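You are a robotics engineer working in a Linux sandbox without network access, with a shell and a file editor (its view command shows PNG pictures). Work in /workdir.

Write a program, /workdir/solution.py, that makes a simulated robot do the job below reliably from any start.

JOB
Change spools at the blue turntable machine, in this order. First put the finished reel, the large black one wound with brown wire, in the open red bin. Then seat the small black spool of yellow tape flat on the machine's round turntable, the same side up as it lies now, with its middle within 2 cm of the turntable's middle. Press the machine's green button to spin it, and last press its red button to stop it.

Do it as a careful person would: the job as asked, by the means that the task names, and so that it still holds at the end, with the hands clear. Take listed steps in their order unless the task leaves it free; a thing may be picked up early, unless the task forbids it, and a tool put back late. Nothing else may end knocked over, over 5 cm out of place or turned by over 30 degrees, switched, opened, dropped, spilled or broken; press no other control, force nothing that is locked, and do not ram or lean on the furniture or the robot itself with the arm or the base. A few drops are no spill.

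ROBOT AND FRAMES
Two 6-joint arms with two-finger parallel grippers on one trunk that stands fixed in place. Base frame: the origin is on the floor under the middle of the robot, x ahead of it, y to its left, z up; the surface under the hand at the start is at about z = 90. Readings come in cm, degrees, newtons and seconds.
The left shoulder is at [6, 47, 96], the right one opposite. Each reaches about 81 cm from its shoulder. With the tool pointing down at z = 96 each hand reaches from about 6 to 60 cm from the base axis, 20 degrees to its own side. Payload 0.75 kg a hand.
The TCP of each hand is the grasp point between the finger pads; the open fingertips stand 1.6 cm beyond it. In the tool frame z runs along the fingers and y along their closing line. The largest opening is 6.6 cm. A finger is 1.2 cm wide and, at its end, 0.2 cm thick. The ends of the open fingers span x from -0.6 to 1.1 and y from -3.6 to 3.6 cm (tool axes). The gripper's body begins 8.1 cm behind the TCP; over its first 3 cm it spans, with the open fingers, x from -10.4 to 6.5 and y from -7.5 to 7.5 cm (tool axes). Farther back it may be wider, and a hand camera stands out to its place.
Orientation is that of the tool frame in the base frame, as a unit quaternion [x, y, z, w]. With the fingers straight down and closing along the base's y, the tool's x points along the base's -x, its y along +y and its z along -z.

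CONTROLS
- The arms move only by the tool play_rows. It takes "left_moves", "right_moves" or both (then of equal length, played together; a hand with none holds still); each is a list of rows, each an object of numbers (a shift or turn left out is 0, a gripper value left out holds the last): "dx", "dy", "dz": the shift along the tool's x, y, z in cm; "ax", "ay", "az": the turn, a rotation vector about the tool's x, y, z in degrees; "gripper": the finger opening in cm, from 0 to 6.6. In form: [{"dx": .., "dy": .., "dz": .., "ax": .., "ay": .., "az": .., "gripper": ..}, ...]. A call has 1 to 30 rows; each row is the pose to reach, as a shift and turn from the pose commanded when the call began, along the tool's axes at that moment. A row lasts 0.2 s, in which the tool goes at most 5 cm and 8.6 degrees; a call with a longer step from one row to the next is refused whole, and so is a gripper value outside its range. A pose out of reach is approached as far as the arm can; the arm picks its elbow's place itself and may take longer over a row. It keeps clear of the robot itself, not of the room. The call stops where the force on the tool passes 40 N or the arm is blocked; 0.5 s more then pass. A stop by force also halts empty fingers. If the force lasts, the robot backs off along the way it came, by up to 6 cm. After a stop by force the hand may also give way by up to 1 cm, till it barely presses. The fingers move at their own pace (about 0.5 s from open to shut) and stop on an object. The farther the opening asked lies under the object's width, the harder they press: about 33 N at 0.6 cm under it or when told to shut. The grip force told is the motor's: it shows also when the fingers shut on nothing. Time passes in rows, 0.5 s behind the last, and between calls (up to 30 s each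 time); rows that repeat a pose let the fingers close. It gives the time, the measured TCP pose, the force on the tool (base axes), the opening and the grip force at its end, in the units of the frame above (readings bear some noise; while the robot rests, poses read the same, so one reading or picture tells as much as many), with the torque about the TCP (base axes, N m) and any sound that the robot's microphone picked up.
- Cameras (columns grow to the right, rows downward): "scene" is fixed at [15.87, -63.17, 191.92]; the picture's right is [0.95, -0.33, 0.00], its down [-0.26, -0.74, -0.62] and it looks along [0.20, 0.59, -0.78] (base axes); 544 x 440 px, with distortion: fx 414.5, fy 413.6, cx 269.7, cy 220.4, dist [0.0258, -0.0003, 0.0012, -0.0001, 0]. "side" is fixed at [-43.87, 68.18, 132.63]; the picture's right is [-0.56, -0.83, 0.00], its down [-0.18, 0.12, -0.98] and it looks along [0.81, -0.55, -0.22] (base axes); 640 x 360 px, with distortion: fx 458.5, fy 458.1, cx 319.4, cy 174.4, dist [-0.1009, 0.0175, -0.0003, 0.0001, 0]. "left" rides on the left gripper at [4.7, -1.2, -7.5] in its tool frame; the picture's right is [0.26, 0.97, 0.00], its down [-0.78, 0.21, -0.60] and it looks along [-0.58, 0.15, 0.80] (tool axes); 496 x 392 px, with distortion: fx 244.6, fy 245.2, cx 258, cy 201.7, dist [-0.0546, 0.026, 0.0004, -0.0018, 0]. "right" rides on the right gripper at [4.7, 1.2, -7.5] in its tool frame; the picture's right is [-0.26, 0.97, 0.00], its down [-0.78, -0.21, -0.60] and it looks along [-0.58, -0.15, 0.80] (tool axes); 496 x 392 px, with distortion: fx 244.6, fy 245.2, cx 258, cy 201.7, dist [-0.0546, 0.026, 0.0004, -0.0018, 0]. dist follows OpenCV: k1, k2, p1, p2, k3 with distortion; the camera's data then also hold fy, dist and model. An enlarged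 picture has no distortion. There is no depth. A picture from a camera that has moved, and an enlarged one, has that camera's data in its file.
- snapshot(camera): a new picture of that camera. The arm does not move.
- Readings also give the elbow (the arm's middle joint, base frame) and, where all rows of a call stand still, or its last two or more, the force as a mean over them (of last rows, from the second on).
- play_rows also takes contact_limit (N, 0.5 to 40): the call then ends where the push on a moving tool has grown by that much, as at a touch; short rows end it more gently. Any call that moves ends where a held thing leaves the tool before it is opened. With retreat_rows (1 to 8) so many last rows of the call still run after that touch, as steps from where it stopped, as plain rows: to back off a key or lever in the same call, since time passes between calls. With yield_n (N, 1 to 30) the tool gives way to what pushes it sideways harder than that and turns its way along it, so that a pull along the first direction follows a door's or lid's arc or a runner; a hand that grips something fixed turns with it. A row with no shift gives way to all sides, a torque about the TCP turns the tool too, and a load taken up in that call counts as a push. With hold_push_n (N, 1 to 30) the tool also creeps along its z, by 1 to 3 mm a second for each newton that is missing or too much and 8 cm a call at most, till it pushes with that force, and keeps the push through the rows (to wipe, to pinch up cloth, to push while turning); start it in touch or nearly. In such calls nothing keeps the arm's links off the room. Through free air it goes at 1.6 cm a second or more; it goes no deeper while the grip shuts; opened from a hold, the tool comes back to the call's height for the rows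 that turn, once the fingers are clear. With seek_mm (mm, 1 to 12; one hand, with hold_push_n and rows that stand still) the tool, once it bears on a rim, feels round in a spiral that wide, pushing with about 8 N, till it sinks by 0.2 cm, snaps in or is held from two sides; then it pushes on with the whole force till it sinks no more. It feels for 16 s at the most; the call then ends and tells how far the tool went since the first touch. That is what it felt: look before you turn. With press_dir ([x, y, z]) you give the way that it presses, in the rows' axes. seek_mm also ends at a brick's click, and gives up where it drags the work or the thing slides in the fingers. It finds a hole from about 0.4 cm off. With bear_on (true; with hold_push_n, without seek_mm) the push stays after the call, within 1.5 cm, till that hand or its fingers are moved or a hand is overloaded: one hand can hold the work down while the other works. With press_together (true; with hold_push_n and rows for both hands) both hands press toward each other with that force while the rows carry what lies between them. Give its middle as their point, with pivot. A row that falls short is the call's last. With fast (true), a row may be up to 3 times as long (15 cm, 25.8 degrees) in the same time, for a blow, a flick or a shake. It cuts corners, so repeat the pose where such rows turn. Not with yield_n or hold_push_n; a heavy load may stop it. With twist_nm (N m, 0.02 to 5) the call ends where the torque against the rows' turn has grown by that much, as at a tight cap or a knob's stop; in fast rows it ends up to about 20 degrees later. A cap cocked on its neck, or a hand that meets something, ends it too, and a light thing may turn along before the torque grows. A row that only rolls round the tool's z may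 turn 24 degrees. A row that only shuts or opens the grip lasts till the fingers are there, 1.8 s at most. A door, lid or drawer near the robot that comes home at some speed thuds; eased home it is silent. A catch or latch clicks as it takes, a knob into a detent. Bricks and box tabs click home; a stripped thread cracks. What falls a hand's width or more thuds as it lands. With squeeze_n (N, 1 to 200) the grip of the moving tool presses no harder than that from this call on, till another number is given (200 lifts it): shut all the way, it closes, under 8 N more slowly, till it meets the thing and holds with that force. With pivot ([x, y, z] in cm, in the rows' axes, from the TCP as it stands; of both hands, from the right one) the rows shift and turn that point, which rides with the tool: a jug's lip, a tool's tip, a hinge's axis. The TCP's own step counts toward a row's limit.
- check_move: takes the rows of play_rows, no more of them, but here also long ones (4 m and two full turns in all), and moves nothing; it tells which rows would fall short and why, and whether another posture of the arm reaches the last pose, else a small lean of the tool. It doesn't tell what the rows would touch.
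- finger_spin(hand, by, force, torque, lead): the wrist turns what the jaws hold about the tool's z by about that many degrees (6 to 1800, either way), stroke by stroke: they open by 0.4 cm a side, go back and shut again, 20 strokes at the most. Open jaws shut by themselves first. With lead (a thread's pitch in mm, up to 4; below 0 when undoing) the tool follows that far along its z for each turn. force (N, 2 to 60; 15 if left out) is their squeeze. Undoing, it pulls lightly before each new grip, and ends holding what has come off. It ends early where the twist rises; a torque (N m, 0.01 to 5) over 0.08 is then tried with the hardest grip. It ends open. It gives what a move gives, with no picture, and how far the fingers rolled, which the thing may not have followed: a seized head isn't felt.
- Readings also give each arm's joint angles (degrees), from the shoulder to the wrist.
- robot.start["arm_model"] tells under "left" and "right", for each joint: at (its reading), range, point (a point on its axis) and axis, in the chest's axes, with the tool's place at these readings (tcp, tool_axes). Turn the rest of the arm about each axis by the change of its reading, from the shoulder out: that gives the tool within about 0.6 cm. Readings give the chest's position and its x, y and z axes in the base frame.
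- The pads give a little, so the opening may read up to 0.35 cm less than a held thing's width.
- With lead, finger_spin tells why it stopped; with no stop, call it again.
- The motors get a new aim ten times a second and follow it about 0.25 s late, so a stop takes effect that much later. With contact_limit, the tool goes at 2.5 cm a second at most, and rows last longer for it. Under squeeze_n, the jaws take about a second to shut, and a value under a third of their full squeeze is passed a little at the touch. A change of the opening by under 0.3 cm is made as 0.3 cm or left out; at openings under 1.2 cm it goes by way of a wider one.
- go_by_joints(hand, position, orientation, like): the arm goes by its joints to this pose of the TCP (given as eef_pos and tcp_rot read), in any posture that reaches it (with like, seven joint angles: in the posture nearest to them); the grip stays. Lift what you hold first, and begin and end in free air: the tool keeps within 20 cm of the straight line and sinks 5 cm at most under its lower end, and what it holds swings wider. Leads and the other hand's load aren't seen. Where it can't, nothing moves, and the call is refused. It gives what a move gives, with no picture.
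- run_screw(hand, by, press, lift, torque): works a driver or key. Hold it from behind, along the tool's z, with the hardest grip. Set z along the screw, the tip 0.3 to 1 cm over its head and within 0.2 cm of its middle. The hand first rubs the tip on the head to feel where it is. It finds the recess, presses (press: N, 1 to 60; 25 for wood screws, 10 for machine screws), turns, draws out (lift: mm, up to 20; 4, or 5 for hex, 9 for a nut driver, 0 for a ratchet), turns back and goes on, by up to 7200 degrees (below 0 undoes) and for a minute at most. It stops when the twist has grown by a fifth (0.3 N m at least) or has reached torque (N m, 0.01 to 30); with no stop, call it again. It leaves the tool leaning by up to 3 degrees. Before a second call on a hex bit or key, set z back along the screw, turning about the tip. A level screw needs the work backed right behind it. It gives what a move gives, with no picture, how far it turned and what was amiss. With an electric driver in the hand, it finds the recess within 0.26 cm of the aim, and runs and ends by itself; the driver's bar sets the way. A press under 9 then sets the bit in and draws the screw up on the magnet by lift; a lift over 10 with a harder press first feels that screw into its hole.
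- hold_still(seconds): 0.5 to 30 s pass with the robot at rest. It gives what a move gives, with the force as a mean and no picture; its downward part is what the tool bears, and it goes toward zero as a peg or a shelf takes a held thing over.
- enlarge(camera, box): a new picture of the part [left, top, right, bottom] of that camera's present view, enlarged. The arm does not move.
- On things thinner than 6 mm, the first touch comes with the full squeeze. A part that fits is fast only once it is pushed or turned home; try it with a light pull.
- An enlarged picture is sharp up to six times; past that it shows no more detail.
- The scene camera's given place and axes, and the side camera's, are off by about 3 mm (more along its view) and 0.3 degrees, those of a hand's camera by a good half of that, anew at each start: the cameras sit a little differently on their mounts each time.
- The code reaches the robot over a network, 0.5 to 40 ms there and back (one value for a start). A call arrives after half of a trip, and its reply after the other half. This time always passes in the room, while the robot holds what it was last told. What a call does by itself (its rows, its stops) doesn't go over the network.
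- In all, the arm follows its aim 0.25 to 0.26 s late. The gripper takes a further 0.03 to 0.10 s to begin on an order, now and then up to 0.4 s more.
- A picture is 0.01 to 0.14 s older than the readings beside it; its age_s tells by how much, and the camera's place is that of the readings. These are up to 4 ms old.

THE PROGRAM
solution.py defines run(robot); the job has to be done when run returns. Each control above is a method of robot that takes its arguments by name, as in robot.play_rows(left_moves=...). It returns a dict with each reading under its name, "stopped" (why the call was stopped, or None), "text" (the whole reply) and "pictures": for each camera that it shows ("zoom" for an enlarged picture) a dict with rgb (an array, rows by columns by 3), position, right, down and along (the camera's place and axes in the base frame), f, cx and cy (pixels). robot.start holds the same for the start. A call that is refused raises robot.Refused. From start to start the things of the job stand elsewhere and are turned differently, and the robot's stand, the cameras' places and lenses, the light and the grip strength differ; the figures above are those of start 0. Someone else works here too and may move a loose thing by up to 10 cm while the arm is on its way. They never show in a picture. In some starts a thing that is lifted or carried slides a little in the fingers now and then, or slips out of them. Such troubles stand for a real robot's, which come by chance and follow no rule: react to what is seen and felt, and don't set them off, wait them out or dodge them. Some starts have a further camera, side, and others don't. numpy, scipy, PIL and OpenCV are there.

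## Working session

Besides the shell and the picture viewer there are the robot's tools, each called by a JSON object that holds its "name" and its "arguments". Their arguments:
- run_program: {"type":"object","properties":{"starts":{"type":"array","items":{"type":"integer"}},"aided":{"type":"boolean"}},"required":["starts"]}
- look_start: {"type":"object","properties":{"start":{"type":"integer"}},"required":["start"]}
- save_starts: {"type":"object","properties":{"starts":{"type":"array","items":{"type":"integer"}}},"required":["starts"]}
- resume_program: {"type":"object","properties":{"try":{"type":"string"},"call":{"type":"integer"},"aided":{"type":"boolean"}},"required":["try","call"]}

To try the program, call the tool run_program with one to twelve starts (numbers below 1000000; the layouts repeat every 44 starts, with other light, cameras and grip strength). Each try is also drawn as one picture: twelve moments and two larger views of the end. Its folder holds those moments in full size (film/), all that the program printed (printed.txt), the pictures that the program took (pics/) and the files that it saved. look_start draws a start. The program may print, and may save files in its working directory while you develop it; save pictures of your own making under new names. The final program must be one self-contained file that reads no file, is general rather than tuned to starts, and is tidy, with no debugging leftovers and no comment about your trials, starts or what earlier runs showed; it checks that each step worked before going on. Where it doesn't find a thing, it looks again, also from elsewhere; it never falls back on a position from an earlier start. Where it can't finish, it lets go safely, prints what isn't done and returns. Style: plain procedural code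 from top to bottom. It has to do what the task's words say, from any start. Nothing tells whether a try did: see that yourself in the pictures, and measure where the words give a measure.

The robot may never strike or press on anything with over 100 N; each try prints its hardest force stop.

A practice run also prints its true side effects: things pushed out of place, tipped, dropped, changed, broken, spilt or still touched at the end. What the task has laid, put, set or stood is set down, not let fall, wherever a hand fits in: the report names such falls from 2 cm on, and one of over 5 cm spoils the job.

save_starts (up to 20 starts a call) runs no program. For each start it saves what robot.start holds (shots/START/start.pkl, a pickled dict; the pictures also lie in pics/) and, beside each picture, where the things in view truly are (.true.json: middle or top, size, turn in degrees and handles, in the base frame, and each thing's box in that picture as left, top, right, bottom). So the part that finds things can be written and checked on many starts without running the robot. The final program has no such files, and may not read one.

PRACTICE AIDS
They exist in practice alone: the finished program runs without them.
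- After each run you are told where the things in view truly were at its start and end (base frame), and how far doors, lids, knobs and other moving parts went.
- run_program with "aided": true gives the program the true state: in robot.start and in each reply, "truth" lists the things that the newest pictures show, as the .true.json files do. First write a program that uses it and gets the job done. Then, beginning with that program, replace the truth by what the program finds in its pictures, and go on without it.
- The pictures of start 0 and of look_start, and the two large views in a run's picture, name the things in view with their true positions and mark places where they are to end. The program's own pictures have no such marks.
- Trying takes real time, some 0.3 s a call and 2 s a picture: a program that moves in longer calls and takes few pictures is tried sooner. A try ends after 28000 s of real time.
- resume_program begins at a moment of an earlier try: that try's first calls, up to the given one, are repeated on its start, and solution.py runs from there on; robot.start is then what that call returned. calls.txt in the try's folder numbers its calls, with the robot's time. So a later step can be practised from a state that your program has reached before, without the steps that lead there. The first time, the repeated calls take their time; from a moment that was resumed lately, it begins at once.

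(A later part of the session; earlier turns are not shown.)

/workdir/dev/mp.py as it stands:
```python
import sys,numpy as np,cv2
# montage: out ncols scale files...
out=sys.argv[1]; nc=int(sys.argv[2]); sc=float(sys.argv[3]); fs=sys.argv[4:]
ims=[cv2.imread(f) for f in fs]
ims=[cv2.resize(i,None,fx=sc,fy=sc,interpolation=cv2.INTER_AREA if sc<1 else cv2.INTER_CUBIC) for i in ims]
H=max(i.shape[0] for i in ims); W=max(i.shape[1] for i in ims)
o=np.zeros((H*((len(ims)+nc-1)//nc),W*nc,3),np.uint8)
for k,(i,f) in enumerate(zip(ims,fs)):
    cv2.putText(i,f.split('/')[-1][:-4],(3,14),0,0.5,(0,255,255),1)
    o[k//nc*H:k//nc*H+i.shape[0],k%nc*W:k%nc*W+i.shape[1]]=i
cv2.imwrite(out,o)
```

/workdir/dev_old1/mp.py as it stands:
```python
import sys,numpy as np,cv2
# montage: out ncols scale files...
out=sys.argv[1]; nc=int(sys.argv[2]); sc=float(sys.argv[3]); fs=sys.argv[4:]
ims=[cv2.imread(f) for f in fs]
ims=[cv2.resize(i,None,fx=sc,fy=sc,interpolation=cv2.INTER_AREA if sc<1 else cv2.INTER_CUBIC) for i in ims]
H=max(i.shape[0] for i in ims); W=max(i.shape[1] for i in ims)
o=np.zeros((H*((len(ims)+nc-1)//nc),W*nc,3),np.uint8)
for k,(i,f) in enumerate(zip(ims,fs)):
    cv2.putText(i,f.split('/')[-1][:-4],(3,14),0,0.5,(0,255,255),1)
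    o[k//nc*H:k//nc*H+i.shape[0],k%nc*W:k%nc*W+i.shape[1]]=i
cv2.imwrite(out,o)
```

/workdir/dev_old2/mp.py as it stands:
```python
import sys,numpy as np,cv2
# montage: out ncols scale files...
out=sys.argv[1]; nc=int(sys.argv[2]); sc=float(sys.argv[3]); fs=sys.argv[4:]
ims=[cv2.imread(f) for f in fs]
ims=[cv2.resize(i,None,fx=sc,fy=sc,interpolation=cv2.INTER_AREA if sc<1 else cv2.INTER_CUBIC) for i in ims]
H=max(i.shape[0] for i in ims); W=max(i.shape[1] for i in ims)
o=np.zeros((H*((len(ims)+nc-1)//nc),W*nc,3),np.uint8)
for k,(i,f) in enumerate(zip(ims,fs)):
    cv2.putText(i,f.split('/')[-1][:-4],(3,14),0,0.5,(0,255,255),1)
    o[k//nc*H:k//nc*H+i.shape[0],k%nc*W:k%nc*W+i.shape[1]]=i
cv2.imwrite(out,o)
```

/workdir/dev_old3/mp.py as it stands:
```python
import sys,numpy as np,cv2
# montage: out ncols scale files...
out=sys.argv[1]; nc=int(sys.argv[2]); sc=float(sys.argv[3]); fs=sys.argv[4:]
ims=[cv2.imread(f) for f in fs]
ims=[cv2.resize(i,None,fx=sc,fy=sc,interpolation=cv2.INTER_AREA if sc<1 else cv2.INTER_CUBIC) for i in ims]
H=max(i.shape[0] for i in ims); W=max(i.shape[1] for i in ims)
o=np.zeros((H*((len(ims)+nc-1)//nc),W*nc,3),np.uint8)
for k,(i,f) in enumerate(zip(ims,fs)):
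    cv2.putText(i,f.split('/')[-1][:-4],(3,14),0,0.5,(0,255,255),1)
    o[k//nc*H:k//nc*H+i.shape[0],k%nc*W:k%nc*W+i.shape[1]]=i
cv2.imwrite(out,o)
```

{"name": "run_program", "arguments": {"starts": [7,9,13,14,15,16,18,19,25,29], "aided": true}}

```text
start 7: the program ran to its end; ended at 173 s after 142 calls; force stops 0; side effects: none; picture: runs/020_start7/film.png
truly, at the start (base frame, cm): welding wire reel middle [46.7, -22.0, 93.0], turned 103.0 degrees; finished parts bin middle [45.9, -39.5, 93.7], turned -69.0 degrees; label tape middle [47.8, -4.9, 91.4], turned 44.0 degrees; wheel balancer table top top [60.0, 35.0, 101.7], turned -90.0 degrees; wheel balancer start button middle [31.2, 21.4, 95.0], slid to -0.0 (shut 0.0, open 0.4); wheel balancer stop button middle [31.2, 16.6, 95.0], slid to -0.0 (shut 0.0, open 0.4); wheel balancer table middle [60.0, 35.0, 101.1], turned to 0.0 degrees (shut 0.0, open 360.0); aero bench drawer middle [43.3, -30.0, 77.3], slid to 0.0 (shut 0.0, open 35.1)
truly, at the end (base frame, cm): welding wire reel middle [45.6, -39.7, 95.4], turned -159.0 degrees; finished parts bin middle [45.9, -39.5, 93.7], turned -69.0 degrees; label tape middle [60.3, 34.5, 103.1], turned -105.0 degrees; wheel balancer table top top [60.0, 35.0, 101.7], turned 80.0 degrees; wheel balancer start button middle [31.2, 21.4, 95.0], slid to -0.0 (shut 0.0, open 0.4); wheel balancer stop button middle [31.2, 16.6, 95.0], slid to -0.0 (shut 0.0, open 0.4)
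truly, parts that move: wheel balancer start button slides from 0 (shut) to 4 (open) mm: -0 at the start, -0 to 3 on the way, -0 at the end; wheel balancer stop button slides from 0 (shut) to 4 (open) mm: -0 at the start, -0 to 3.8 on the way, -0 at the end; wheel balancer table turns from 0 (shut) to 360 (open) degrees: 0 at the start, 0 to 1250.3 on the way, 1250.3 at the end; aero bench drawer slides from 0 (shut) to 351 (open) mm: 0 at the start, 0 to 0 on the way, 0 at the end
Done.

start 9: the program ran to its end; ended at 174 s after 138 calls; force stops 0; side effects: none; picture: runs/020_start9/film.png
truly, at the start (base frame, cm): welding wire reel middle [39.2, -6.8, 93.0], turned 112.0 degrees; finished parts bin middle [60.6, -29.4, 93.7], turned 61.0 degrees; label tape middle [51.1, 7.3, 91.4], turned 73.0 degrees; wheel balancer table top top [60.0, 45.0, 101.7], turned -90.0 degrees; wheel balancer start button middle [31.2, 31.4, 95.0], slid to -0.0 (shut 0.0, open 0.4); wheel balancer stop button middle [31.2, 26.6, 95.0], slid to -0.0 (shut 0.0, open 0.4); wheel balancer table middle [60.0, 45.0, 101.1], turned to 0.0 degrees (shut 0.0, open 360.0)
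truly, at the end (base frame, cm): welding wire reel middle [58.2, -29.0, 95.3], turned -29.0 degrees; finished parts bin middle [60.6, -29.4, 93.7], turned 61.0 degrees; label tape middle [59.8, 45.0, 103.1], turned -104.0 degrees; wheel balancer table top top [60.0, 45.0, 101.7], turned 61.0 degrees; wheel balancer start button middle [31.2, 31.4, 95.0], slid to -0.0 (shut 0.0, open 0.4); wheel balancer stop button middle [31.2, 26.6, 95.0], slid to -0.0 (shut 0.0, open 0.4); wing model middle [37.0, -95.2, 92.0], turned -90.0 degrees
truly, parts that move: wheel balancer start button slides from 0 (shut) to 4 (open) mm: -0 at the start, -0 to 3.4 on the way, -0 at the end; wheel balancer stop button slides from 0 (shut) to 4 (open) mm: -0 at the start, -0 to 3.4 on the way, -0 at the end; wheel balancer table turns from 0 (shut) to 360 (open) degrees: 0 at the start, 0 to 1231.3 on the way, 1231.3 at the end; aero bench drawer slides from 0 (shut) to 351 (open) mm: 0 at the start, 0 to 0 on the way, 0 at the end
Done.

start 13: the program ran to its end; ended at 168 s after 137 calls; force stops 0; side effects: none; picture: runs/020_start13/film.png
truly, at the start (base frame, cm): welding wire reel middle [39.6, -5.1, 93.0], turned -46.0 degrees; finished parts bin middle [59.7, -22.1, 93.7], turned -72.0 degrees; label tape middle [48.1, 13.4, 91.4], turned -154.0 degrees; wheel balancer table top top [60.0, 45.0, 101.7], turned -90.0 degrees; wheel balancer start button middle [31.2, 31.4, 95.0], slid to -0.0 (shut 0.0, open 0.4); wheel balancer stop button middle [31.2, 26.6, 95.0], slid to -0.0 (shut 0.0, open 0.4); wheel balancer table middle [60.0, 45.0, 101.1], turned to 0.0 degrees (shut 0.0, open 360.0)
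truly, at the end (base frame, cm): welding wire reel middle [58.5, -21.6, 95.3], turned -165.0 degrees; finished parts bin middle [59.7, -22.1, 93.7], turned -72.0 degrees; label tape middle [59.6, 45.9, 103.1], turned 77.0 degrees; wheel balancer table top top [60.0, 45.0, 101.7], turned -180.0 degrees; wheel balancer start button middle [31.2, 31.4, 95.0], slid to -0.0 (shut 0.0, open 0.4); wheel balancer stop button middle [31.2, 26.6, 95.0], slid to -0.0 (shut 0.0, open 0.4); wing model middle [37.0, -95.2, 92.0], turned -90.0 degrees
truly, parts that move: wheel balancer start button slides from 0 (shut) to 4 (open) mm: -0 at the start, -0 to 4 on the way, -0 at the end; wheel balancer stop button slides from 0 (shut) to 4 (open) mm: -0 at the start, -0 to 3.7 on the way, -0 at the end; wheel balancer table turns from 0 (shut) to 360 (open) degrees: 0 at the start, 0 to 1350.3 on the way, 1350.3 at the end; aero bench drawer slides from 0 (shut) to 351 (open) mm: 0 at the start, 0 to 0 on the way, 0 at the end
Done.

start 14: the program ran to its end; ended at 342 s after 255 calls; force stops 0; side effects: none; picture: runs/020_start14/film.png
truly, at the start (base frame, cm): welding wire reel middle [57.9, -12.4, 93.0], turned 178.0 degrees; finished parts bin middle [57.7, -32.6, 93.7], turned 67.0 degrees; label tape middle [42.4, -1.8, 91.4], turned -152.0 degrees; wheel balancer table top top [70.0, 35.0, 101.7], turned -90.0 degrees; wheel balancer start button middle [41.2, 21.4, 95.0], slid to -0.0 (shut 0.0, open 0.4); wheel balancer stop button middle [41.2, 16.6, 95.0], slid to -0.0 (shut 0.0, open 0.4)
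truly, at the end (base frame, cm): welding wire reel middle [58.9, -29.0, 95.3], turned -43.0 degrees; finished parts bin middle [59.6, -29.5, 93.7], turned 48.0 degrees; label tape middle [69.7, 35.0, 103.1], turned -152.0 degrees; wheel balancer table top top [70.0, 35.0, 101.7], turned -91.0 degrees; wheel balancer start button middle [41.2, 21.4, 95.0], slid to -0.0 (shut 0.0, open 0.4); wheel balancer stop button middle [41.2, 16.6, 95.0], slid to -0.0 (shut 0.0, open 0.4)
truly, parts that move: wheel balancer start button slides from 0 (shut) to 4 (open) mm: -0 at the start, -0 to 4 on the way, -0 at the end; wheel balancer stop button slides from 0 (shut) to 4 (open) mm: -0 at the start, -0 to 4 on the way, -0 at the end; aero bench drawer slides from 0 (shut) to 351 (open) mm: 0 at the start, 0 to 0 on the way, 0 at the end; wheel balancer table turns from 0 (shut) to 360 (open) degrees: 0 at the start, 0 to 1439 on the way, 1439 at the end
Setback: the reel slipped out of the fingers
Setback: the reel slipped out of the fingers
Setback: the reel has moved
Done.

start 15: the program ran to its end; ended at 172 s after 132 calls; force stops 0; side effects: none; picture: runs/020_start15/film.png
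truly, at the start (base frame, cm): welding wire reel middle [32.4, -5.3, 93.0], turned 135.0 degrees; finished parts bin middle [56.0, -32.2, 93.7], turned 172.0 degrees; label tape middle [35.6, 7.3, 91.4], turned -70.0 degrees; wheel balancer table top top [60.0, 45.0, 101.7], turned -90.0 degrees; wheel balancer start button middle [31.2, 31.4, 95.0], slid to -0.0 (shut 0.0, open 0.4); wheel balancer stop button middle [31.2, 26.6, 95.0], slid to -0.0 (shut 0.0, open 0.4); wheel balancer table middle [60.0, 45.0, 101.1], turned to 0.0 degrees (shut 0.0, open 360.0)
truly, at the end (base frame, cm): welding wire reel middle [55.0, -32.7, 95.4], turned 81.0 degrees; finished parts bin middle [56.0, -32.2, 93.7], turned 172.0 degrees; label tape middle [59.4, 44.5, 103.1], turned -94.0 degrees; wheel balancer table top top [60.0, 45.0, 101.7], turned -111.0 degrees; wheel balancer start button middle [31.2, 31.4, 95.0], slid to -0.0 (shut 0.0, open 0.4); wheel balancer stop button middle [31.2, 26.6, 95.0], slid to -0.0 (shut 0.0, open 0.4); wing model middle [37.0, -95.2, 92.0], turned -90.0 degrees
truly, parts that move: wheel balancer start button slides from 0 (shut) to 4 (open) mm: -0 at the start, -0 to 3.1 on the way, -0 at the end; wheel balancer stop button slides from 0 (shut) to 4 (open) mm: -0 at the start, -0 to 2.8 on the way, -0 at the end; wheel balancer table turns from 0 (shut) to 360 (open) degrees: 0 at the start, 0 to 1419.1 on the way, 1419.1 at the end; aero bench drawer slides from 0 (shut) to 351 (open) mm: 0 at the start, 0 to 0 on the way, 0 at the end
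Done.

start 16: the program ran to its end; ended at 225 s after 171 calls; force stops 0; side effects: none; picture: runs/020_start16/film.png
truly, at the start (base frame, cm): welding wire reel middle [42.8, -10.0, 93.0], turned -8.0 degrees; finished parts bin middle [39.2, -32.2, 93.7], turned 161.0 degrees; label tape middle [46.2, 4.5, 91.4], turned -172.0 degrees; wheel balancer table top top [60.0, 35.0, 101.7], turned -90.0 degrees; wheel balancer start button middle [31.2, 21.4, 95.0], slid to -0.0 (shut 0.0, open 0.4); wheel balancer stop button middle [31.2, 16.6, 95.0], slid to -0.0 (shut 0.0, open 0.4); wheel balancer table middle [60.0, 35.0, 101.1], turned to 0.0 degrees (shut 0.0, open 360.0); aero bench drawer middle [43.3, -30.0, 77.3], slid to 0.0 (shut 0.0, open 35.1)
truly, at the end (base frame, cm): welding wire reel middle [38.3, -32.4, 95.3], turned 74.0 degrees; finished parts bin middle [39.2, -32.2, 93.7], turned 161.0 degrees; label tape middle [60.0, 36.2, 103.1], turned 84.0 degrees; wheel balancer table top top [60.0, 35.0, 101.7], turned 161.0 degrees; wheel balancer start button middle [31.2, 21.4, 95.0], slid to -0.0 (shut 0.0, open 0.4); wheel balancer stop button middle [31.2, 16.6, 95.0], slid to -0.0 (shut 0.0, open 0.4)
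truly, parts that move: wheel balancer start button slides from 0 (shut) to 4 (open) mm: -0 at the start, -0 to 3.5 on the way, -0 at the end; wheel balancer stop button slides from 0 (shut) to 4 (open) mm: -0 at the start, -0 to 4 on the way, -0 at the end; wheel balancer table turns from 0 (shut) to 360 (open) degrees: 0 at the start, -3.3 to 1331 on the way, 1331 at the end; aero bench drawer slides from 0 (shut) to 351 (open) mm: 0 at the start, 0 to 0 on the way, 0 at the end
Done.

start 18: the program ran to its end; ended at 208 s after 158 calls; force stops 0; side effects: none; picture: runs/020_start18/film.png
truly, at the start (base frame, cm): welding wire reel middle [39.8, -9.2, 93.0], turned 174.0 degrees; finished parts bin middle [46.4, -29.9, 93.7], turned -7.0 degrees; label tape middle [39.5, 15.2, 91.4], turned 33.0 degrees; wheel balancer table top top [60.0, 45.0, 101.7], turned -90.0 degrees; wheel balancer start button middle [31.2, 31.4, 95.0], slid to -0.0 (shut 0.0, open 0.4); wheel balancer stop button middle [31.2, 26.6, 95.0], slid to -0.0 (shut 0.0, open 0.4); wheel balancer table middle [60.0, 45.0, 101.1], turned to 0.0 degrees (shut 0.0, open 360.0)
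truly, at the end (base frame, cm): welding wire reel middle [45.4, -29.8, 95.3], turned -100.0 degrees; finished parts bin middle [46.4, -29.9, 93.7], turned -7.0 degrees; label tape middle [59.9, 44.2, 103.1], turned 126.0 degrees; wheel balancer table top top [60.0, 45.0, 101.7], turned 80.0 degrees; wheel balancer start button middle [31.2, 31.4, 95.0], slid to -0.0 (shut 0.0, open 0.4); wheel balancer stop button middle [31.2, 26.6, 95.0], slid to -0.0 (shut 0.0, open 0.4); wing model middle [37.0, -95.2, 92.0], turned -90.0 degrees
truly, parts that move: wheel balancer start button slides from 0 (shut) to 4 (open) mm: -0 at the start, -0 to 3.6 on the way, -0 at the end; wheel balancer stop button slides from 0 (shut) to 4 (open) mm: -0 at the start, -0 to 4 on the way, -0 at the end; wheel balancer table turns from 0 (shut) to 360 (open) degrees: 0 at the start, -2.8 to 1249.9 on the way, 1249.9 at the end; aero bench drawer slides from 0 (shut) to 351 (open) mm: 0 at the start, 0 to 0 on the way, 0 at the end
Setback: the reel slipped out of the fingers
Done.

start 19: the program ran to its end; ended at 202 s after 148 calls; force stops 0; side effects: none; picture: runs/020_start19/film.png
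truly, at the start (base frame, cm): welding wire reel middle [29.9, -11.8, 93.0], turned -53.0 degrees; finished parts bin middle [37.6, -37.8, 93.7], turned 100.0 degrees; label tape middle [34.4, 8.8, 91.4], turned -159.0 degrees; wheel balancer table top top [60.0, 40.0, 101.7], turned -90.0 degrees; wheel balancer start button middle [31.2, 26.4, 95.0], slid to -0.0 (shut 0.0, open 0.4); wheel balancer stop button middle [31.2, 21.6, 95.0], slid to -0.0 (shut 0.0, open 0.4); wheel balancer table middle [60.0, 40.0, 101.1], turned to 0.0 degrees (shut 0.0, open 360.0)
truly, at the end (base frame, cm): welding wire reel middle [37.0, -37.4, 95.3], turned 12.0 degrees; finished parts bin middle [37.6, -37.8, 93.7], turned 100.0 degrees; label tape middle [60.0, 41.4, 103.1], turned 7.0 degrees; wheel balancer table top top [60.0, 40.0, 101.7], turned 133.0 degrees; wheel balancer start button middle [31.2, 26.4, 95.0], slid to -0.0 (shut 0.0, open 0.4); wheel balancer stop button middle [31.2, 21.6, 95.0], slid to -0.0 (shut 0.0, open 0.4)
truly, parts that move: wheel balancer start button slides from 0 (shut) to 4 (open) mm: -0 at the start, -0 to 4 on the way, -0 at the end; wheel balancer stop button slides from 0 (shut) to 4 (open) mm: -0 at the start, -0 to 3.1 on the way, -0 at the end; wheel balancer table turns from 0 (shut) to 360 (open) degrees: 0 at the start, -2.9 to 1302.6 on the way, 1302.6 at the end; aero bench drawer slides from 0 (shut) to 351 (open) mm: 0 at the start, 0 to 0 on the way, 0 at the end
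Setback: the reel has moved
Done.

start 25: the program ran to its end; ended at 189 s after 140 calls; force stops 0; side effects: none; picture: runs/020_start25/film.png
truly, at the start (base frame, cm): welding wire reel middle [46.9, 8.0, 93.0], turned 100.0 degrees; finished parts bin middle [49.9, -21.4, 93.7], turned -171.0 degrees; label tape middle [30.2, 5.3, 91.4], turned -72.0 degrees; wheel balancer table top top [60.0, 50.0, 101.7], turned -90.0 degrees; wheel balancer start button middle [31.2, 36.4, 95.0], slid to -0.0 (shut 0.0, open 0.4); wheel balancer stop button middle [31.2, 31.6, 95.0], slid to -0.0 (shut 0.0, open 0.4); wheel balancer table middle [60.0, 50.0, 101.1], turned to 0.0 degrees (shut 0.0, open 360.0)
truly, at the end (base frame, cm): welding wire reel middle [49.4, -20.3, 95.3], turned -80.0 degrees; finished parts bin middle [49.9, -21.4, 93.7], turned -172.0 degrees; label tape middle [60.2, 50.5, 103.1], turned 173.0 degrees; wheel balancer table top top [60.0, 50.0, 101.7], turned 91.0 degrees; wheel balancer start button middle [31.2, 36.4, 95.0], slid to -0.0 (shut 0.0, open 0.4); wheel balancer stop button middle [31.2, 31.6, 95.0], slid to -0.0 (shut 0.0, open 0.4); wing model middle [37.0, -90.2, 92.0], turned -90.0 degrees
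truly, parts that move: wheel balancer start button slides from 0 (shut) to 4 (open) mm: -0 at the start, -0 to 3.1 on the way, -0 at the end; wheel balancer stop button slides from 0 (shut) to 4 (open) mm: -0 at the start, -0 to 4 on the way, -0 at the end; wheel balancer table turns from 0 (shut) to 360 (open) degrees: 0 at the start, -3.4 to 1261.3 on the way, 1261.3 at the end; aero bench drawer slides from 0 (shut) to 351 (open) mm: 0 at the start, 0 to 0 on the way, 0 at the end
Done.

start 29: the program ran to its end; ended at 235 s after 161 calls; force stops 0; side effects: none; picture: runs/020_start29/film.png
truly, at the start (base frame, cm): welding wire reel middle [49.9, 9.5, 93.0], turned -68.0 degrees; finished parts bin middle [66.8, -25.6, 93.7], turned -178.0 degrees; label tape middle [69.7, 14.3, 91.4], turned 76.0 degrees; wheel balancer table top top [65.0, 50.0, 101.7], turned -90.0 degrees; wheel balancer start button middle [36.2, 36.4, 95.0], slid to -0.0 (shut 0.0, open 0.4); wheel balancer stop button middle [36.2, 31.6, 95.0], slid to -0.0 (shut 0.0, open 0.4); wheel balancer table middle [65.0, 50.0, 101.1], turned to 0.0 degrees (shut 0.0, open 360.0)
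truly, at the end (base frame, cm): welding wire reel middle [68.4, -28.4, 95.3], turned 92.0 degrees; finished parts bin middle [66.8, -25.6, 93.7], turned -178.0 degrees; label tape middle [65.5, 49.7, 103.1], turned -32.0 degrees; wheel balancer table top top [65.0, 50.0, 101.7], turned 161.0 degrees; wheel balancer start button middle [36.2, 36.4, 95.0], slid to -0.0 (shut 0.0, open 0.4); wheel balancer stop button middle [36.2, 31.6, 95.0], slid to -0.0 (shut 0.0, open 0.4); wing model middle [42.0, -90.2, 92.0], turned -90.0 degrees
truly, parts that move: wheel balancer start button slides from 0 (shut) to 4 (open) mm: -0 at the start, -0 to 2.9 on the way, -0 at the end; wheel balancer stop button slides from 0 (shut) to 4 (open) mm: -0 at the start, -0 to 2.7 on the way, -0 at the end; wheel balancer table turns from 0 (shut) to 360 (open) degrees: 0 at the start, 0 to 1330.7 on the way, 1330.7 at the end; aero bench drawer slides from 0 (shut) to 351 (open) mm: 0 at the start, 0 to 0 on the way, 0 at the end
Setback: the reel has moved
Setback: the hand could not line up with the tape
Done.
```

```bash
cd /workdir && grep -n -E "STOP|TROUBLE|WORLD|seen|load|travel right|tipping|binning|wall|grip|bench" runs/020_start14/log.txt | cut -c1-200 | head -90
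```

```text
4:  travel right [  8.95 -63.76 107.  ] h 90.0 0.0 0.0 0.0 short 0.0 gap 7.1 [-80. -25. 109.  -0.  96.  -0.]
7:  bench bin [ 58.36 -33.83  93.79] 157 False 1.0
8:  bench reel [ 58.49 -13.32  93.07] 4 False 0.99
9:  bench tape [42.85 -2.65 91.45] 0 False 0.99
10:WORLD {'machine': array([ 70.64,  34.53, 101.7 ]), 'reel': array([ 58.49, -13.32,  93.07]), 'bin': array([ 58.36, -33.83,  93.79]), 'tape': array([42.85, -2.65, 91.45])} [0. 0. 0.]
12:wall grip right 35.0 2.950804146925402 [2.06 2.9  2.96]
13:  travel right [ 56.75 -17.67 101.91] h 104.0 7.0 25.0 6.0 short 0.0 gap 4.2 [30. 34. 61. -0. 49.  0.]
15:  seen reel [ 57.88 -11.73  92.78] 0 lean [4.36 0.57 0.  ] 0.97
17:  seen reel [ 57.84 -11.78  92.89] 0 lean [ 4.08  1.67 -0.04] 1.0
19:  seen reel [ 57.77 -11.71  92.9 ] 0 lean [ 4.04  1.74 -0.05] 0.98
21:  grip 0 3.98 32.7 [ 59.3  -14.27  96.55]
23:  load [1.92 2.91 3.04] [-0.57 -0.01 -0.82] 0.96 0.96
24:tipping [4.5 2.7 0.  1.3] [ 43.34 -48.67  90.  ] -90.0 -30.0 0.0 36.7
25:  travel right [ 41.74 -51.07  99.12] h 108.0 15.0 0.0 0.0 short 0.0 gap 0.5 [  7.  -4. 117. -38.  42.  58.]
26:  STOP stopped in row 7 (right hand): the held thing left the tool; the commanded pose is now the measured one [1.8, 0.9, 1.4] [ 49.8  -20.49 106.33]
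27:TROUBLE the reel slipped out of the fingers
28:  travel right [  8.95 -63.76 107.  ] h 90.0 25.0 0.0 -6.0 short 0.0 gap 6.9 [-80. -25. 109.  -0.  96.  -0.]
30:  bench bin [ 58.06 -33.04  93.78] 157 False 1.0
31:  bench reel [ 53.28 -17.76  93.07] 2 False 1.0
32:  bench tape [42.54 -1.84 91.45] 0 False 1.0
33:WORLD {'machine': array([ 70.34,  35.33, 101.7 ]), 'reel': array([ 53.28, -17.76,  93.07]), 'bin': array([ 58.06, -33.04,  93.78]), 'tape': array([42.54, -1.84, 91.45])} [-0.31  0.79  0.  ]
35:wall grip right 20.0 2.1667363049689374 [ 1.29 -2.9   3.26]
36:  travel right [ 49.75 -17.19 102.59] h 104.0 7.0 25.0 6.0 short 0.0 gap 4.8 [ 33.  32.  59.   4.  69. -13.]
38:  seen reel [ 53.09 -17.33  92.59] 0 lean [4.24 1.82 0.  ] 0.99
40:  seen reel [ 53.14 -17.26  92.74] 0 lean [ 4.1   2.01 -0.01] 0.98
42:  grip 0 3.92 33.1 [ 51.16 -15.12  96.16]
44:  load [ 1.21 -3.    3.15] [-0.33 -0.01 -0.94] 1.0 0.99
45:tipping [4.2 2.4 0.1 1.2] [ 43.15 -48.24  90.  ] 75.0 60.0 0.0 42.8
46:  travel right [ 41.08 -46.04  98.85] h 108.0 0.0 0.0 6.0 short 0.0 gap 1.2 [ -4.   2. 105.  12.  58. -55.]
47:  load [ 1.2  -2.94  3.26] [-0.33 -0.01 -0.94] 0.98 0.98
63:binning 0.0 -15.0 -7.0 0.0 6.0 [  0.08   1.27   2.14   3.14   3.2    4.5   32.09 149.16]
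64:  travel right [ 57.32 -34.87 109.19] h 112.0 0.0 0.0 0.0 short 0.0 gap 1.3 [  17.   36.   40.   -9.   87. -141.]
66:  seen bin [ 58.03 -32.54  93.74] 156 lean [4.09 0.65 0.04] 0.99
67:  travel right [ 43.55 -48.83 106.3 ] h 90.0 0.0 0.0 0.0 short 0.0 gap 4.4 [-1. 14. 75. -4. 90. 14.]
70:  seen reel [ 43.82 -51.16  95.01] -113 lean [3.91 0.73 0.04] 0.91
72:  seen reel [ 43.78 -50.98  94.94] -114 lean [5.27 0.13 0.06] 1.0
75:  seen reel [ 43.96 -51.01  94.99] -113 lean [5.32 0.11 0.07] 0.99
77:  grip 0 5.96 33.3 [ 44.34 -51.04  99.37]
79:  load [0.3  0.02 4.37] [-0.01 -1.    0.  ] 1.0 1.0
80:  travel right [ 56.   -33.52 109.14] h 112.0 0.0 0.0 6.0 short 0.0 gap 1.3 [  19.   35.   42.   -9.   88. -138.]
81:  STOP stopped in row 6 (right hand): the held thing left the tool; the commanded pose is now the measured one [-4.9, -1.1, -4.2] [ 44.36 -47.   111.94]
82:TROUBLE the reel slipped out of the fingers
83:  travel right [  8.95 -63.76 107.  ] h 90.0 15.0 0.0 -6.0 short 0.0 gap 7.1 [-80. -25. 109.  -0.  96.  -0.]
85:  bench bin [ 59.89 -29.38  93.8 ] 138 False 0.98
86:  bench reel [ 48.47 -38.15  93.01] -1 False 0.94
87:  bench tape [42.43 -1.39 91.45] 1 False 1.0
88:WORLD {'machine': array([ 70.23,  35.79, 101.7 ]), 'reel': array([ 48.47, -38.15,  93.01]), 'bin': array([ 59.89, -29.38,  93.8 ]), 'tape': array([42.43, -1.39, 91.45])} [-0.41  1.26  0.  ]
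90:wall grip right 0.0 0.17229681147659875 [0.27 2.9  3.2 ]
91:  travel right [ 47.25 -40.8  102.61] h 104.0 7.0 15.0 6.0 short 0.0 gap 4.9 [ 9. 23. 70.  0. 87. 39.]
93:  seen reel [ 48.3  -38.2   92.87] 0 lean [ 4.61 -0.16  0.  ] 0.99
95:  seen reel [ 48.33 -38.12  92.99] 0 lean [ 5.02  0.23 -0.02] 1.0
97:  grip 0 3.86 33.1 [ 47.14 -40.84  96.11]
99:  load [0.25 3.06 3.02] [-0.   -0.02 -1.  ] 0.98 0.98
100:tipping [3.  1.3 0.2 1. ] [ 46.15 -42.24  90.  ] -45.0 -90.0 0.0 50.1
101:  travel right [ 44.19 -44.54  98.57] h 100.0 0.0 0.0 0.0 short 0.0 gap 0.9 [ 7. 18. 85. -6. 78. 53.]
102:  load [0.2  3.   3.06] [-0.01 -0.02 -1.  ] 0.62 0.58
113:binning 0.0 -15.0 -14.0 0.0 8.2 [  1.36   3.34  38.07 143.63   1.3    1.56   3.8    4.15]
114:  travel right [ 57.73 -35.15 109.14] h 108.0 0.0 0.0 6.0 short 0.0 gap 2.2 [  17.   35.   43.  -10.   84. -121.]
116:  seen bin [ 59.96 -29.39  93.72] 137 lean [ 4.13  0.91 -0.05] 0.99
117:  travel right [ 46.03 -41.7  106.3 ] h 90.0 0.0 0.0 0.0 short 0.0 gap 4.5 [ 10.  20.  68.  -4.  93. -35.]
120:  seen reel [ 44.   -44.81  94.93] 130 lean [ 5.59  2.14 -0.08] 0.85
122:  seen reel [ 44.02 -44.97  95.  ] 130 lean [ 5.06  1.69 -0.07] 1.0
123:TROUBLE the reel has moved
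124:  travel right [  8.95 -63.76 107.  ] h 90.0 15.0 0.0 -6.0 short 0.0 gap 4.2 [-80. -25. 109.  -0.  96.  -0.]
126:  bench bin [ 59.88 -29.4   93.8 ] 138 False 1.0
127:  bench reel [ 44.41 -44.93  94.96] 130 True 0.97
128:  bench tape [42.43 -1.4  91.46] 1 False 1.0
129:WORLD {'machine': array([ 70.22,  35.77, 101.7 ]), 'reel': array([ 44.41, -44.93,  94.96]), 'bin': array([ 59.88, -29.4 ,  93.8 ]), 'tape': array([42.43, -1.4 , 91.46])} [-0.42  1.23  0.  ]
131:binning 0.0 -15.0 -14.0 0.0 8.0 [  2.95   3.16  18.77 107.67   2.89   1.99   4.63   4.43]
132:  travel right [ 57.79 -35.13 109.14] h 90.0 7.0 25.0 6.0 short 0.0 gap 6.6 [  15.   34.   44.   -5.   83. -122.]
134:  seen bin [ 59.95 -29.4   93.59] 137 lean [4.07 0.59 0.  ] 1.0
135:  travel right [ 42.5  -46.59 105.97] h 90.0 0.0 0.0 0.0 short 0.0 gap 4.5 [ -3.   4.  88.   6.  76. -44.]
137:  seen reel [ 43.76 -44.95  94.59] 131 lean [ 4.31  0.8  -0.01] 1.0
139:  seen reel [ 43.89 -44.81  94.59] 131 lean [ 4.37  0.84 -0.01] 0.96
142:  seen reel [ 43.9  -44.81  94.62] 131 lean [ 4.37  0.85 -0.01] 0.97
144:  grip 0 5.96 32.6 [ 43.27 -45.21  98.82]
146:  load [ 0.28 -0.04  4.24] [0. 1. 0.] 0.96 0.96
147:  travel right [ 56.57 -30.95 108.93] h 104.0 0.0 15.0 6.0 short 0.0 gap 1.1 [  22.   35.   43.  -11.   84. -115.]
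148:  load [ 0.31 -0.11  4.27] [0.   1.   0.01] 0.99 0.98
163:  grip 6.6 6.61 0.1 [ 57.49 -29.44 101.83]
165:  travel right [  8.95 -63.76 107.  ] h 90.0 25.0 0.0 -6.0 short 0.0 gap 3.9 [-80. -25. 109.  -0.  96.  -0.]
167:  bench bin [ 59.88 -29.38  93.83] 138 False 1.0
168:  bench reel [ 59.22 -29.39  94.96] 48 True 0.62
170:  bench tape [42.42 -1.41 91.46] 1 False 1.0
171:WORLD {'machine': array([ 70.22,  35.76, 101.7 ]), 'reel': array([ 59.88, -29.38,  95.33]), 'bin': array([ 59.88, -29.38,  93.83]), 'tape': array([42.42, -1.41, 91.46])} [-0.42  1.23  0.  ]
176:  seen tape [42.18 -1.12 90.92] 0 lean [ 3.22 -3.6   0.  ] 0.98
178:  seen tape [42.28 -1.16 91.08] 0 lean [ 3.65 -3.03 -0.03] 1.0
181:  grip 0 6.16 32.8 [42.05 -1.14 92.08]
183:  load [-1.63  0.75  6.57] [-0.8   0.04 -0.6 ] 0.08 0.64
186:  load [-1.1   0.73  6.53] [-0.81  0.01 -0.59] 0.64 0.63
```

```bash
cd /workdir && for s in 19 29; do echo == $s; grep -n -B7 -A7 -E "TROUBLE" runs/020_start$s/log.txt | cut -c1-170; done; for s in 7 9 13 14 15 16 18 19 25 29; do echo $s $(grep -E "press" runs/020_start$s/log.txt | grep True | sed -e 's/  press//' -e 's/True//') "|" $(grep "seen bin" runs/020_start$s/log.txt | awk '{print $NF}') "|" $(grep -B1 "seen reel" runs/020_start$s/log.txt | grep seen | awk '{print $NF}') "|" $(grep -E "^offset|plate" runs/020_start$s/log.txt | head -1); done
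```

```text
== 19
10-WORLD {'machine': array([ 59.66,  39.57, 101.7 ]), 'reel': array([ 29.9 , -12.01,  92.96]), 'bin': array([ 37.62, -37.89,  93.69]), 'tape': array([34.43,  8.55, 91.4 ]
11-ERROR {'machine': array([-0.34, -0.43]), 'reel': array([ 0.  , -0.21]), 'tape': array([ 0.03, -0.25]), 'bin': array([ 0.02, -0.09])}
12-wall grip right 0.0 0.011496299229857886 [ 0.27 -2.9   3.2 ]
13-  travel right [ 27.53 -10.32 102.56] h 104.0 7.0 25.0 6.0 short 0.0 gap 4.9 [60. 24. 68.  0. 87. -0.]
14-  move right [ 27.53 -10.32 102.56] err [-0.04  0.14 -0.05] [ 0.1  0.2 -0.1] [0.8, 2.1, -6.8] 50.1
15-    first 0.00 other 1.00 [ 29.33 -11.89  92.87] [ 36.63 -19.56  93.31]
16-  seen reel [ 36.23 -19.36  92.75] 0 lean [1.16 2.39 0.  ] 1.0
17:TROUBLE the reel has moved
18-  travel right [  8.95 -63.72 106.99] h 104.0 25.0 7.0 -6.0 short 0.0 gap 6.6 [-80. -25. 109.  -0.  96.  -0.]
19-survey scene False ['bin', 'reel', 'tape']
20-  bench bin [ 37.62 -37.89  93.69] -170 False 1.0
21-  bench reel [ 35.56 -20.14  92.96] 0 False 0.98
22-  bench tape [34.43  8.55 91.4 ] -2 False 0.93
23-WORLD {'machine': array([ 59.66,  39.57, 101.7 ]), 'reel': array([ 35.56, -20.14,  92.96]), 'bin': array([ 37.62, -37.89,  93.69]), 'tape': array([34.43,  8.55, 91.4 ]
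24-ERROR {'machine': array([-0.34, -0.43]), 'reel': array([-0.04, -0.14]), 'tape': array([ 0.03, -0.25]), 'bin': array([ 0.02, -0.09])}
== 29
10-WORLD {'machine': array([ 64.62,  48.85, 101.7 ]), 'reel': array([49.97,  8.66, 92.95]), 'bin': array([ 66.96, -26.13,  93.7 ]), 'tape': array([69.68, 13.51, 91.37])} 
11-ERROR {'machine': array([-0.38, -1.15]), 'reel': array([ 0.07, -0.84]), 'tape': array([-0.02, -0.79]), 'bin': array([ 0.16, -0.53])}
12-wall grip left 35.0 4.346110244951922 [2.06 2.9  2.96]
13-  travel left [ 45.31   9.22 101.79] h 108.0 7.0 25.0 -6.0 short 0.0 gap 4.2 [-44.  26.  74.  -1.  45.   2.]
14-  move left [ 45.31   9.22 101.79] err [-0.02 -0.12 -0.28] [ 0.1  0.2 -0.1] [-13.5, 11.2, -4.0] 48.4
15-    first 0.00 other 0.89 [50.08  9.17 92.58] [56.15 11.67 92.24]
16-  seen reel [56.35 11.43 92.42] 0 lean [-1.48 -1.28  0.  ] 0.89
17:TROUBLE the reel has moved
18-  travel left [  8.95  63.74 107.  ] h 108.0 25.0 7.0 6.0 short 0.0 gap 5.1 [ 80. -25. 109.   0.  96.   0.]
19-survey scene False ['bin', 'reel', 'tape']
20-  bench bin [ 66.96 -26.12  93.69] -88 False 1.0
21-  bench reel [55.91 10.29 92.95] -1 False 1.0
22-  bench tape [69.68 13.52 91.37] 4 False 0.96
23-WORLD {'machine': array([ 64.62,  48.85, 101.7 ]), 'reel': array([55.91, 10.29, 92.95]), 'bin': array([ 66.96, -26.12,  93.69]), 'tape': array([69.68, 13.52, 91.37])} 
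24-ERROR {'machine': array([-0.38, -1.15]), 'reel': array([ 0.01, -0.81]), 'tape': array([-0.02, -0.78]), 'bin': array([ 0.16, -0.52])}
--
91-ERROR {'machine': array([-0.13, -0.95]), 'reel': array([0.68, 0.7 ]), 'tape': array([ 0.23, -0.6 ]), 'bin': array([ 0.44, -0.33])}
92-shift left [ 64.87  49.05 103.1 ] cost 19.1 direct 19.1 tilt 52
93-  travel left [64.   14.75 97.8 ] h 123.0 7.0 25.0 -6.0 short 0.0 gap 0.3 [-35.  47.  56.  37.  33. -48.]
94-  move left [64.   14.75 97.8 ] err [ 0.02 -0.23  0.15] [-0.2 -0.3 -0.2] [-18.9, 13.9, -0.9] 53.6
95-  seen tape [70.51 15.29 90.71] 0 lean [-1.71 -1.46  0.  ] 0.97
96-  move left [64.57 16.34 97.13] err [-0.14  0.04 -0.28] [-0.1  0.4  0.4] [3.0, -3.5, 5.1] 53.0
97-  seen tape [70.41 15.26 90.67] 0 lean [-1.8  -1.57 -0.  ] 0.97
98:TROUBLE the hand could not line up with the tape
99-  grip 6.6 6.57 0.0 [64.4  16.43 96.72]
100-  move left [61.34 16.91 99.33] err [ 0.1   0.21 -0.15] [0.1 0.4 0. ] [18.7, -12.5, -1.1] 50.9
101-  travel left [  8.95  63.74 107.  ] h 108.0 25.0 0.0 -6.0 short 0.0 gap -0.7 [ 80. -25. 109.   0.  96.   0.]
102-survey scene False ['bin', 'reel', 'tape']
103-  bench bin [ 67.33 -25.46  93.67] -88 False 1.0
104-  bench reel [ 69.15 -27.26  94.96] 1 True 0.69
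105-  bench tape [70.01 14.17 91.37] 1 False 0.97
7 0.7 [ 0.4 -0.06 -0.03] [-9.9, 11.1, 0.2] 156.3 0.7 [ 0.56 -0.19 0. ] [-7.0, 5.8, 3.7] 161.9 | 0.97 | 0.99 1.0 0.98 0.99 | offset [ 0.7 0.66 -0. ]
9 -0.2 [-0.2 -0.01 -0.07] [-9.8, 8.3, 0.2] 158.2 -0.2 [-0.23 -0.01 -0.02] [-10.2, 9.6, 0.7] 163.4 | 0.99 0.99 | 1.0 1.0 1.0 0.89 1.0 | offset [-0.27 -0.36 -0. ]
13 0.1 [ 0.22 -0.09 0.01] [-11.2, 8.8, -0.1] 150.7 0.4 [ 0.22 -0.12 -0.02] [-10.3, 9.1, -0.2] 156.8 | 1.0 0.99 | 0.98 0.99 0.94 0.93 0.96 | offset [-0.2 -0.31 -0. ]
14 0.4 [0.3 0.04 0.11] [-13.4, 10.8, 2.6] 325.9 0.4 [ 0.41 -0.03 -0.03] [-11.8, 13.4, 2.2] 331.5 | 0.99 0.99 1.0 | 0.97 1.0 0.98 0.99 0.98 0.91 1.0 0.99 0.99 1.0 0.85 1.0 1.0 0.96 0.97 | offset [-0.14 0.25 -0. ]
15 0.1 [ 0.05 -0.27 0.03] [-1.2, -12.5, 0.5] 156.0 0.1 [ 0.01 -0.02 -0.05] [-8.5, 9.0, 0.9] 161.4 | 0.99 | 1.0 0.91 1.0 0.96 | offset [-0.22 0.12 -0. ]
16 0.1 [-0.12 -0.04 -0.14] [-7.9, 8.1, -0.3] 208.5 0.1 [-0.16 -0.13 -0.04] [-8.1, 14.0, -0.7] 214.1 | 0.99 | 0.98 1.0 1.0 0.99 0.99 | offset [ 0.36 -0.31 0. ]
18 -0.2 [-0.17 0.05 -0.11] [-9.9, 7.5, 0.7] 191.1 0.1 [-0.06 -0. -0.06] [-14.8, 7.3, 6.4] 197.3 | 0.94 | 1.0 0.98 1.0 0.97 0.96 0.87 0.97 | offset [ 0.78 -0.1 0. ]
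19 0.4 [ 0.17 0.06 -0.12] [-14.3, 6.4, 4.9] 187.2 0.1 [ 0.02 -0.07 -0.11] [-8.2, 10.1, 1.7] 191.9 | 0.97 | 1.0 1.0 0.96 0.94 1.0 | offset [-0.49 -0.25 -0. ]
25 -0.2 [-0.12 -0.12 0.02] [-11.8, 7.8, -2.0] 172.3 0.1 [-0.02 -0.08 -0.05] [-16.4, 12.1, 0.7] 178.3 | 0.92 | 0.99 1.0 0.92 0.96 | offset [-0.32 -0.1 -0. ]
29 0.1 [-0.01 0.04 -0.05] [-12.8, 6.2, -4.6] 218.8 0.1 [ 0.02 0.01 -0.05] [-10.9, 6.4, -0.2] 224.3 | 0.95 | 0.89 0.93 0.91 0.8 0.89 0.92 | offset [ 0.4 0.99 -0. ]
```

```bash
cd /workdir && sed -n 172,250p runs/020_start14/log.txt | cut -c1-170; ls runs/020_start14/pics | grep -E "left.png|zoom.png" | tr '\n' ' '
```

```text
ERROR {'machine': array([0.22, 0.76]), 'reel': array([ 0.98, -0.38]), 'tape': array([0.02, 0.39]), 'bin': array([0.28, 0.12])}
shift left [ 70.22  35.76 103.1 ] cost 8.5 direct 8.5 tilt 46
  travel left [37.01  0.56 98.3 ] h 104.0 7.0 25.0 -6.0 short 0.0 gap 3.8 [-67.  33.  76.  46.  47. -72.]
  move left [37.01  0.56 98.3 ] err [ 0.04 -0.09  0.07] [-0.3 -0.1 -0. ] [-7.0, 15.6, -1.3] 47.9
  seen tape [42.18 -1.12 90.92] 0 lean [ 3.22 -3.6   0.  ] 0.98
  move left [39.47 -0.14 94.98] err [ 0.09  0.12 -0.07] [0.1 0.2 0.2] [-7.3, 12.8, 0.9] 48.4
  seen tape [42.28 -1.16 91.08] 0 lean [ 3.65 -3.03 -0.03] 1.0
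  move left [39.57 -0.17 92.15] err [-0.12  0.07 -0.09] [0.2 0.3 0.1] [2.3, -3.2, 6.9] 47.8
  move left [42.01 -1.06 92.15] err [-0.01 -0.06 -0.08] [-0.3  0.1 -0.1] [-9.3, 17.6, 1.0] 49.7
  grip 0 6.16 32.8 [42.05 -1.14 92.08]
  move left [42.05 -1.14 94.08] err [-0.03  0.15 -0.36] [0.2 0.2 0. ] [1.0, 2.0, -8.0] 50.2
  load [-1.63  0.75  6.57] [-0.8   0.04 -0.6 ] 0.08 0.64
offset [-0.14  0.25 -0.  ]
  travel left [ 69.8   36.06 107.16] h 112.0 0.0 15.0 6.0 short 0.0 gap -2.1 [-8. 44. 40. -5. 53.  1.]
  load [-1.1   0.73  6.53] [-0.81  0.01 -0.59] 0.64 0.63
  move left [ 64.57  36.24 109.04] err [-0.01 -0.02 -0.53] [ 0.6  0.6 -0. ] [24.8, -3.7, 6.3] 52.6
  move left [ 64.57  36.24 109.04] err [ 0.17 -0.1   0.3 ] [-0.  -0.4  0.1] [3.0, -2.2, -8.1] 52.6
  move left [ 64.74  36.14 108.64] err [-0.02  0.1   0.01] [ 0.1 -0.2  0. ] [23.4, -4.4, 4.0] 52.4
  lower 1.05 -0.22 [-0.9, -0.1, 3.9]
  lower 1.40 0.04 [24.9, -3.6, 6.1]
  lower 1.75 0.06 [18.1, -2.0, 0.5]
  lower 2.10 0.31 [23.3, -4.3, 5.8]
  lower 2.45 0.01 [24.0, -4.7, 4.8]
  lower 2.80 -0.14 [2.6, -0.6, 6.3]
  lower 3.15 0.09 [8.5, -0.9, 10.2]
  lower 3.50 0.46 [22.6, -3.1, 3.8]
  lower 3.85 0.74 [9.0, -1.3, 12.6]
  grip 6.6 6.61 0.1 [ 64.43  36.21 107.57]
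  move left [ 60.9   36.83 110.93] err [-0.04 -0.03  0.22] [ 0.1 -0.3 -0.1] [20.5, -3.5, 5.1] 50.7
  travel left [  8.95  63.72 107.  ] h 90.0 25.0 0.0 6.0 short 0.0 gap 6.7 [ 80. -25. 109.   0.  96.   0.]
survey scene False ['bin', 'reel', 'tape']
  bench bin [ 59.81 -29.37  93.83] 138 False 1.0
  bench reel [ 59.14 -29.37  94.96] 48 True 0.6
  filling 0.6413662239089184
  bench tape [ 62.06 -33.04  91.39] 1 False 0.24
survey scene True ['tape']
  plate [ 69.75  36.   102.55] 0.92 [ 64.21  36.42 103.96] 0.98
WORLD {'machine': array([ 70.15,  35.77, 101.7 ]), 'reel': array([ 59.81, -29.37,  95.33]), 'bin': array([ 59.81, -29.37,  93.83]), 'tape': array([ 64.61,  36.19, 103.11]
ERROR {'machine': array([0.15, 0.77]), 'reel': array([ 0.91, -0.37]), 'tape': array([0.21, 0.79]), 'bin': array([0.21, 0.13])}
shift left [ 70.15  35.77 103.1 ] cost 11.8 direct 11.8 tilt 46
  travel left [ 58.85  36.19 109.95] h 90.0 7.0 25.0 -6.0 short 0.0 gap 4.8 [-16.  19.  73.  16.  44. -23.]
  move left [ 58.85  36.19 109.95] err [ 0.24  0.1  -0.04] [ 0.1 -0.2  0. ] [2.2, 0.6, -6.5] 48.7
  seen tape [ 64.22  35.99 103.03] 0 lean [4.87 0.29 0.  ] 0.98
  move left [ 61.33  35.99 107.1 ] err [-0.03 -0.07 -0.18] [0.1 0.1 0.1] [-11.5, 1.2, -1.4] 49.2
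  seen tape [ 64.27  36.11 103.13] 0 lean [ 4.9   0.63 -0.01] 0.96
  move left [ 61.38  36.11 104.2 ] err [ 0.09  0.05 -0.08] [0.  0.1 0.3] [3.5, -1.3, 7.5] 47.8
  move left [ 63.98  36.11 104.2 ] err [-0.03  0.   -0.04] [ 0.1 -0.1  0.2] [-19.3, 3.9, -6.8] 50.1
  grip 0 6.27 33.2 [ 64.    36.09 104.18]
  move left [ 64.    36.09 106.18] err [ 0.    0.01 -0.36] [ 0.1  0.3 -0.5] [-0.4, -0.8, -10.8] 51.0
  load [0.46 0.02 0.87] [-0.71  0.   -0.7 ] 0.79 0.8
offset [-0.34 -0.09  0.  ]
  travel left [ 69.52  35.73 107.16] h 108.0 0.0 0.0 0.0 short 0.0 gap 0.4 [-9. 40. 47. -6. 45.  2.]
  load [0.44 0.01 0.97] [-0.71  0.   -0.7 ] 0.96 0.99
  move left [ 69.42  35.73 106.29] err [-0.01  0.04 -0.36] [-0.2  0.  -0.1] [4.3, -1.3, 6.6] 55.6
  move left [ 69.41  35.77 105.23] err [ 0.07  0.07 -0.26] [0. 0. 0.] [5.9, -0.9, 7.0] 55.1
  lower 1.05 -0.05 [27.0, -2.6, 4.8]
  lower 1.40 0.21 [25.0, -4.7, 3.9]
  lower 1.75 0.54 [25.9, -4.7, 6.1]
  lower 2.10 0.84 [11.0, -0.1, 13.7]
  grip 6.6 6.61 0.1 [ 69.4   35.87 104.14]
  move left [ 65.89  36.5  107.96] err [ 0.17  0.17 -0.21] [-0.   0.5  0.2] [23.6, -3.6, 3.9] 53.1
  travel left [  8.95  63.72 107.  ] h 90.0 25.0 0.0 6.0 short 0.0 gap 1.7 [ 80. -25. 109.   0.  96.   0.]
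survey scene False ['bin', 'reel', 'tape']
  bench bin [ 59.81 -29.38  93.82] 138 False 1.0
  bench reel [ 59.12 -29.37  94.96] 48 True 0.6
  filling 0.6375711574952562
  bench tape [ 62.09 -33.07  91.39] 0 False 0.25
survey scene True ['tape']
  plate [ 69.75  35.99 102.55] 0.92 [ 69.55  36.02 103.96] 0.99
WORLD {'machine': array([ 70.15,  35.77, 101.7 ]), 'reel': array([ 59.81, -29.38,  95.32]), 'bin': array([ 59.81, -29.38,  93.82]), 'tape': array([ 69.95,  35.8 , 103.11]
ERROR {'machine': array([0.15, 0.77]), 'reel': array([ 0.91, -0.38]), 'tape': array([0.25, 0.8 ]), 'bin': array([0.21, 0.12])}
  travel left [32.53 19.97 96.03] h 100.0 7.0 15.0 -6.0 short 0.0 gap 4.5 [ -67.    9.  116.   63.   52. -108.]
  move left [32.53 19.97 96.03] err [ 0.09 -0.13  0.06] [-0.5 -0.1  0. ] [-7.3, 10.7, -0.5] 32.0
  seen button pair [39.95 17.72 93.88] 180 lean [0.   0.02 0.  ] 1.0
  move left [34.24 20.14 94.91] err [-0.03 -0.15 -0.08] [-0.1  0.1 -0.3] [-7.9, 9.7, 0.9] 32.0
  seen button pair [40.   17.77 94.  ] 180 lean [ 0.    0.04 -0.  ] 0.97
  move left [37.31 22.58 95.03] err [-0.12 -0.02 -0.07] [ 0.1 -0.  -0.3] [5.5, -12.9, -3.9] 31.5
  press -0.2 [-0.2   0.03  0.11] [-9.0, 9.6, -0.8] False 324.5
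  press 0.1 [0.05 0.03 0.12] [-10.5, 9.6, 1.6] False 325.2
000_left.png 011_zoom.png 034_zoom.png 079_zoom.png 101_zoom.png 136_zoom.png 146_zoom.png 154_zoom.png 174_zoom.png 196_zoom.png 201_left.png 203_left.png 209_left.png 212_left.png 232_zoom.png 233_zoom.png 238_left.png 240_left.png 245_left.png 248_left.png 262_zoom.png 263_zoom.png 268_left.png 270_left.png 277_left.png 284_left.png 288_zoom.png 289_zoom.png 
```

```bash
cd /workdir && python3 dev/mp.py v/y.png 3 1 runs/020_start14/pics/{203,209,212,240,245,248}_left.png
```

```text
(no output)
```

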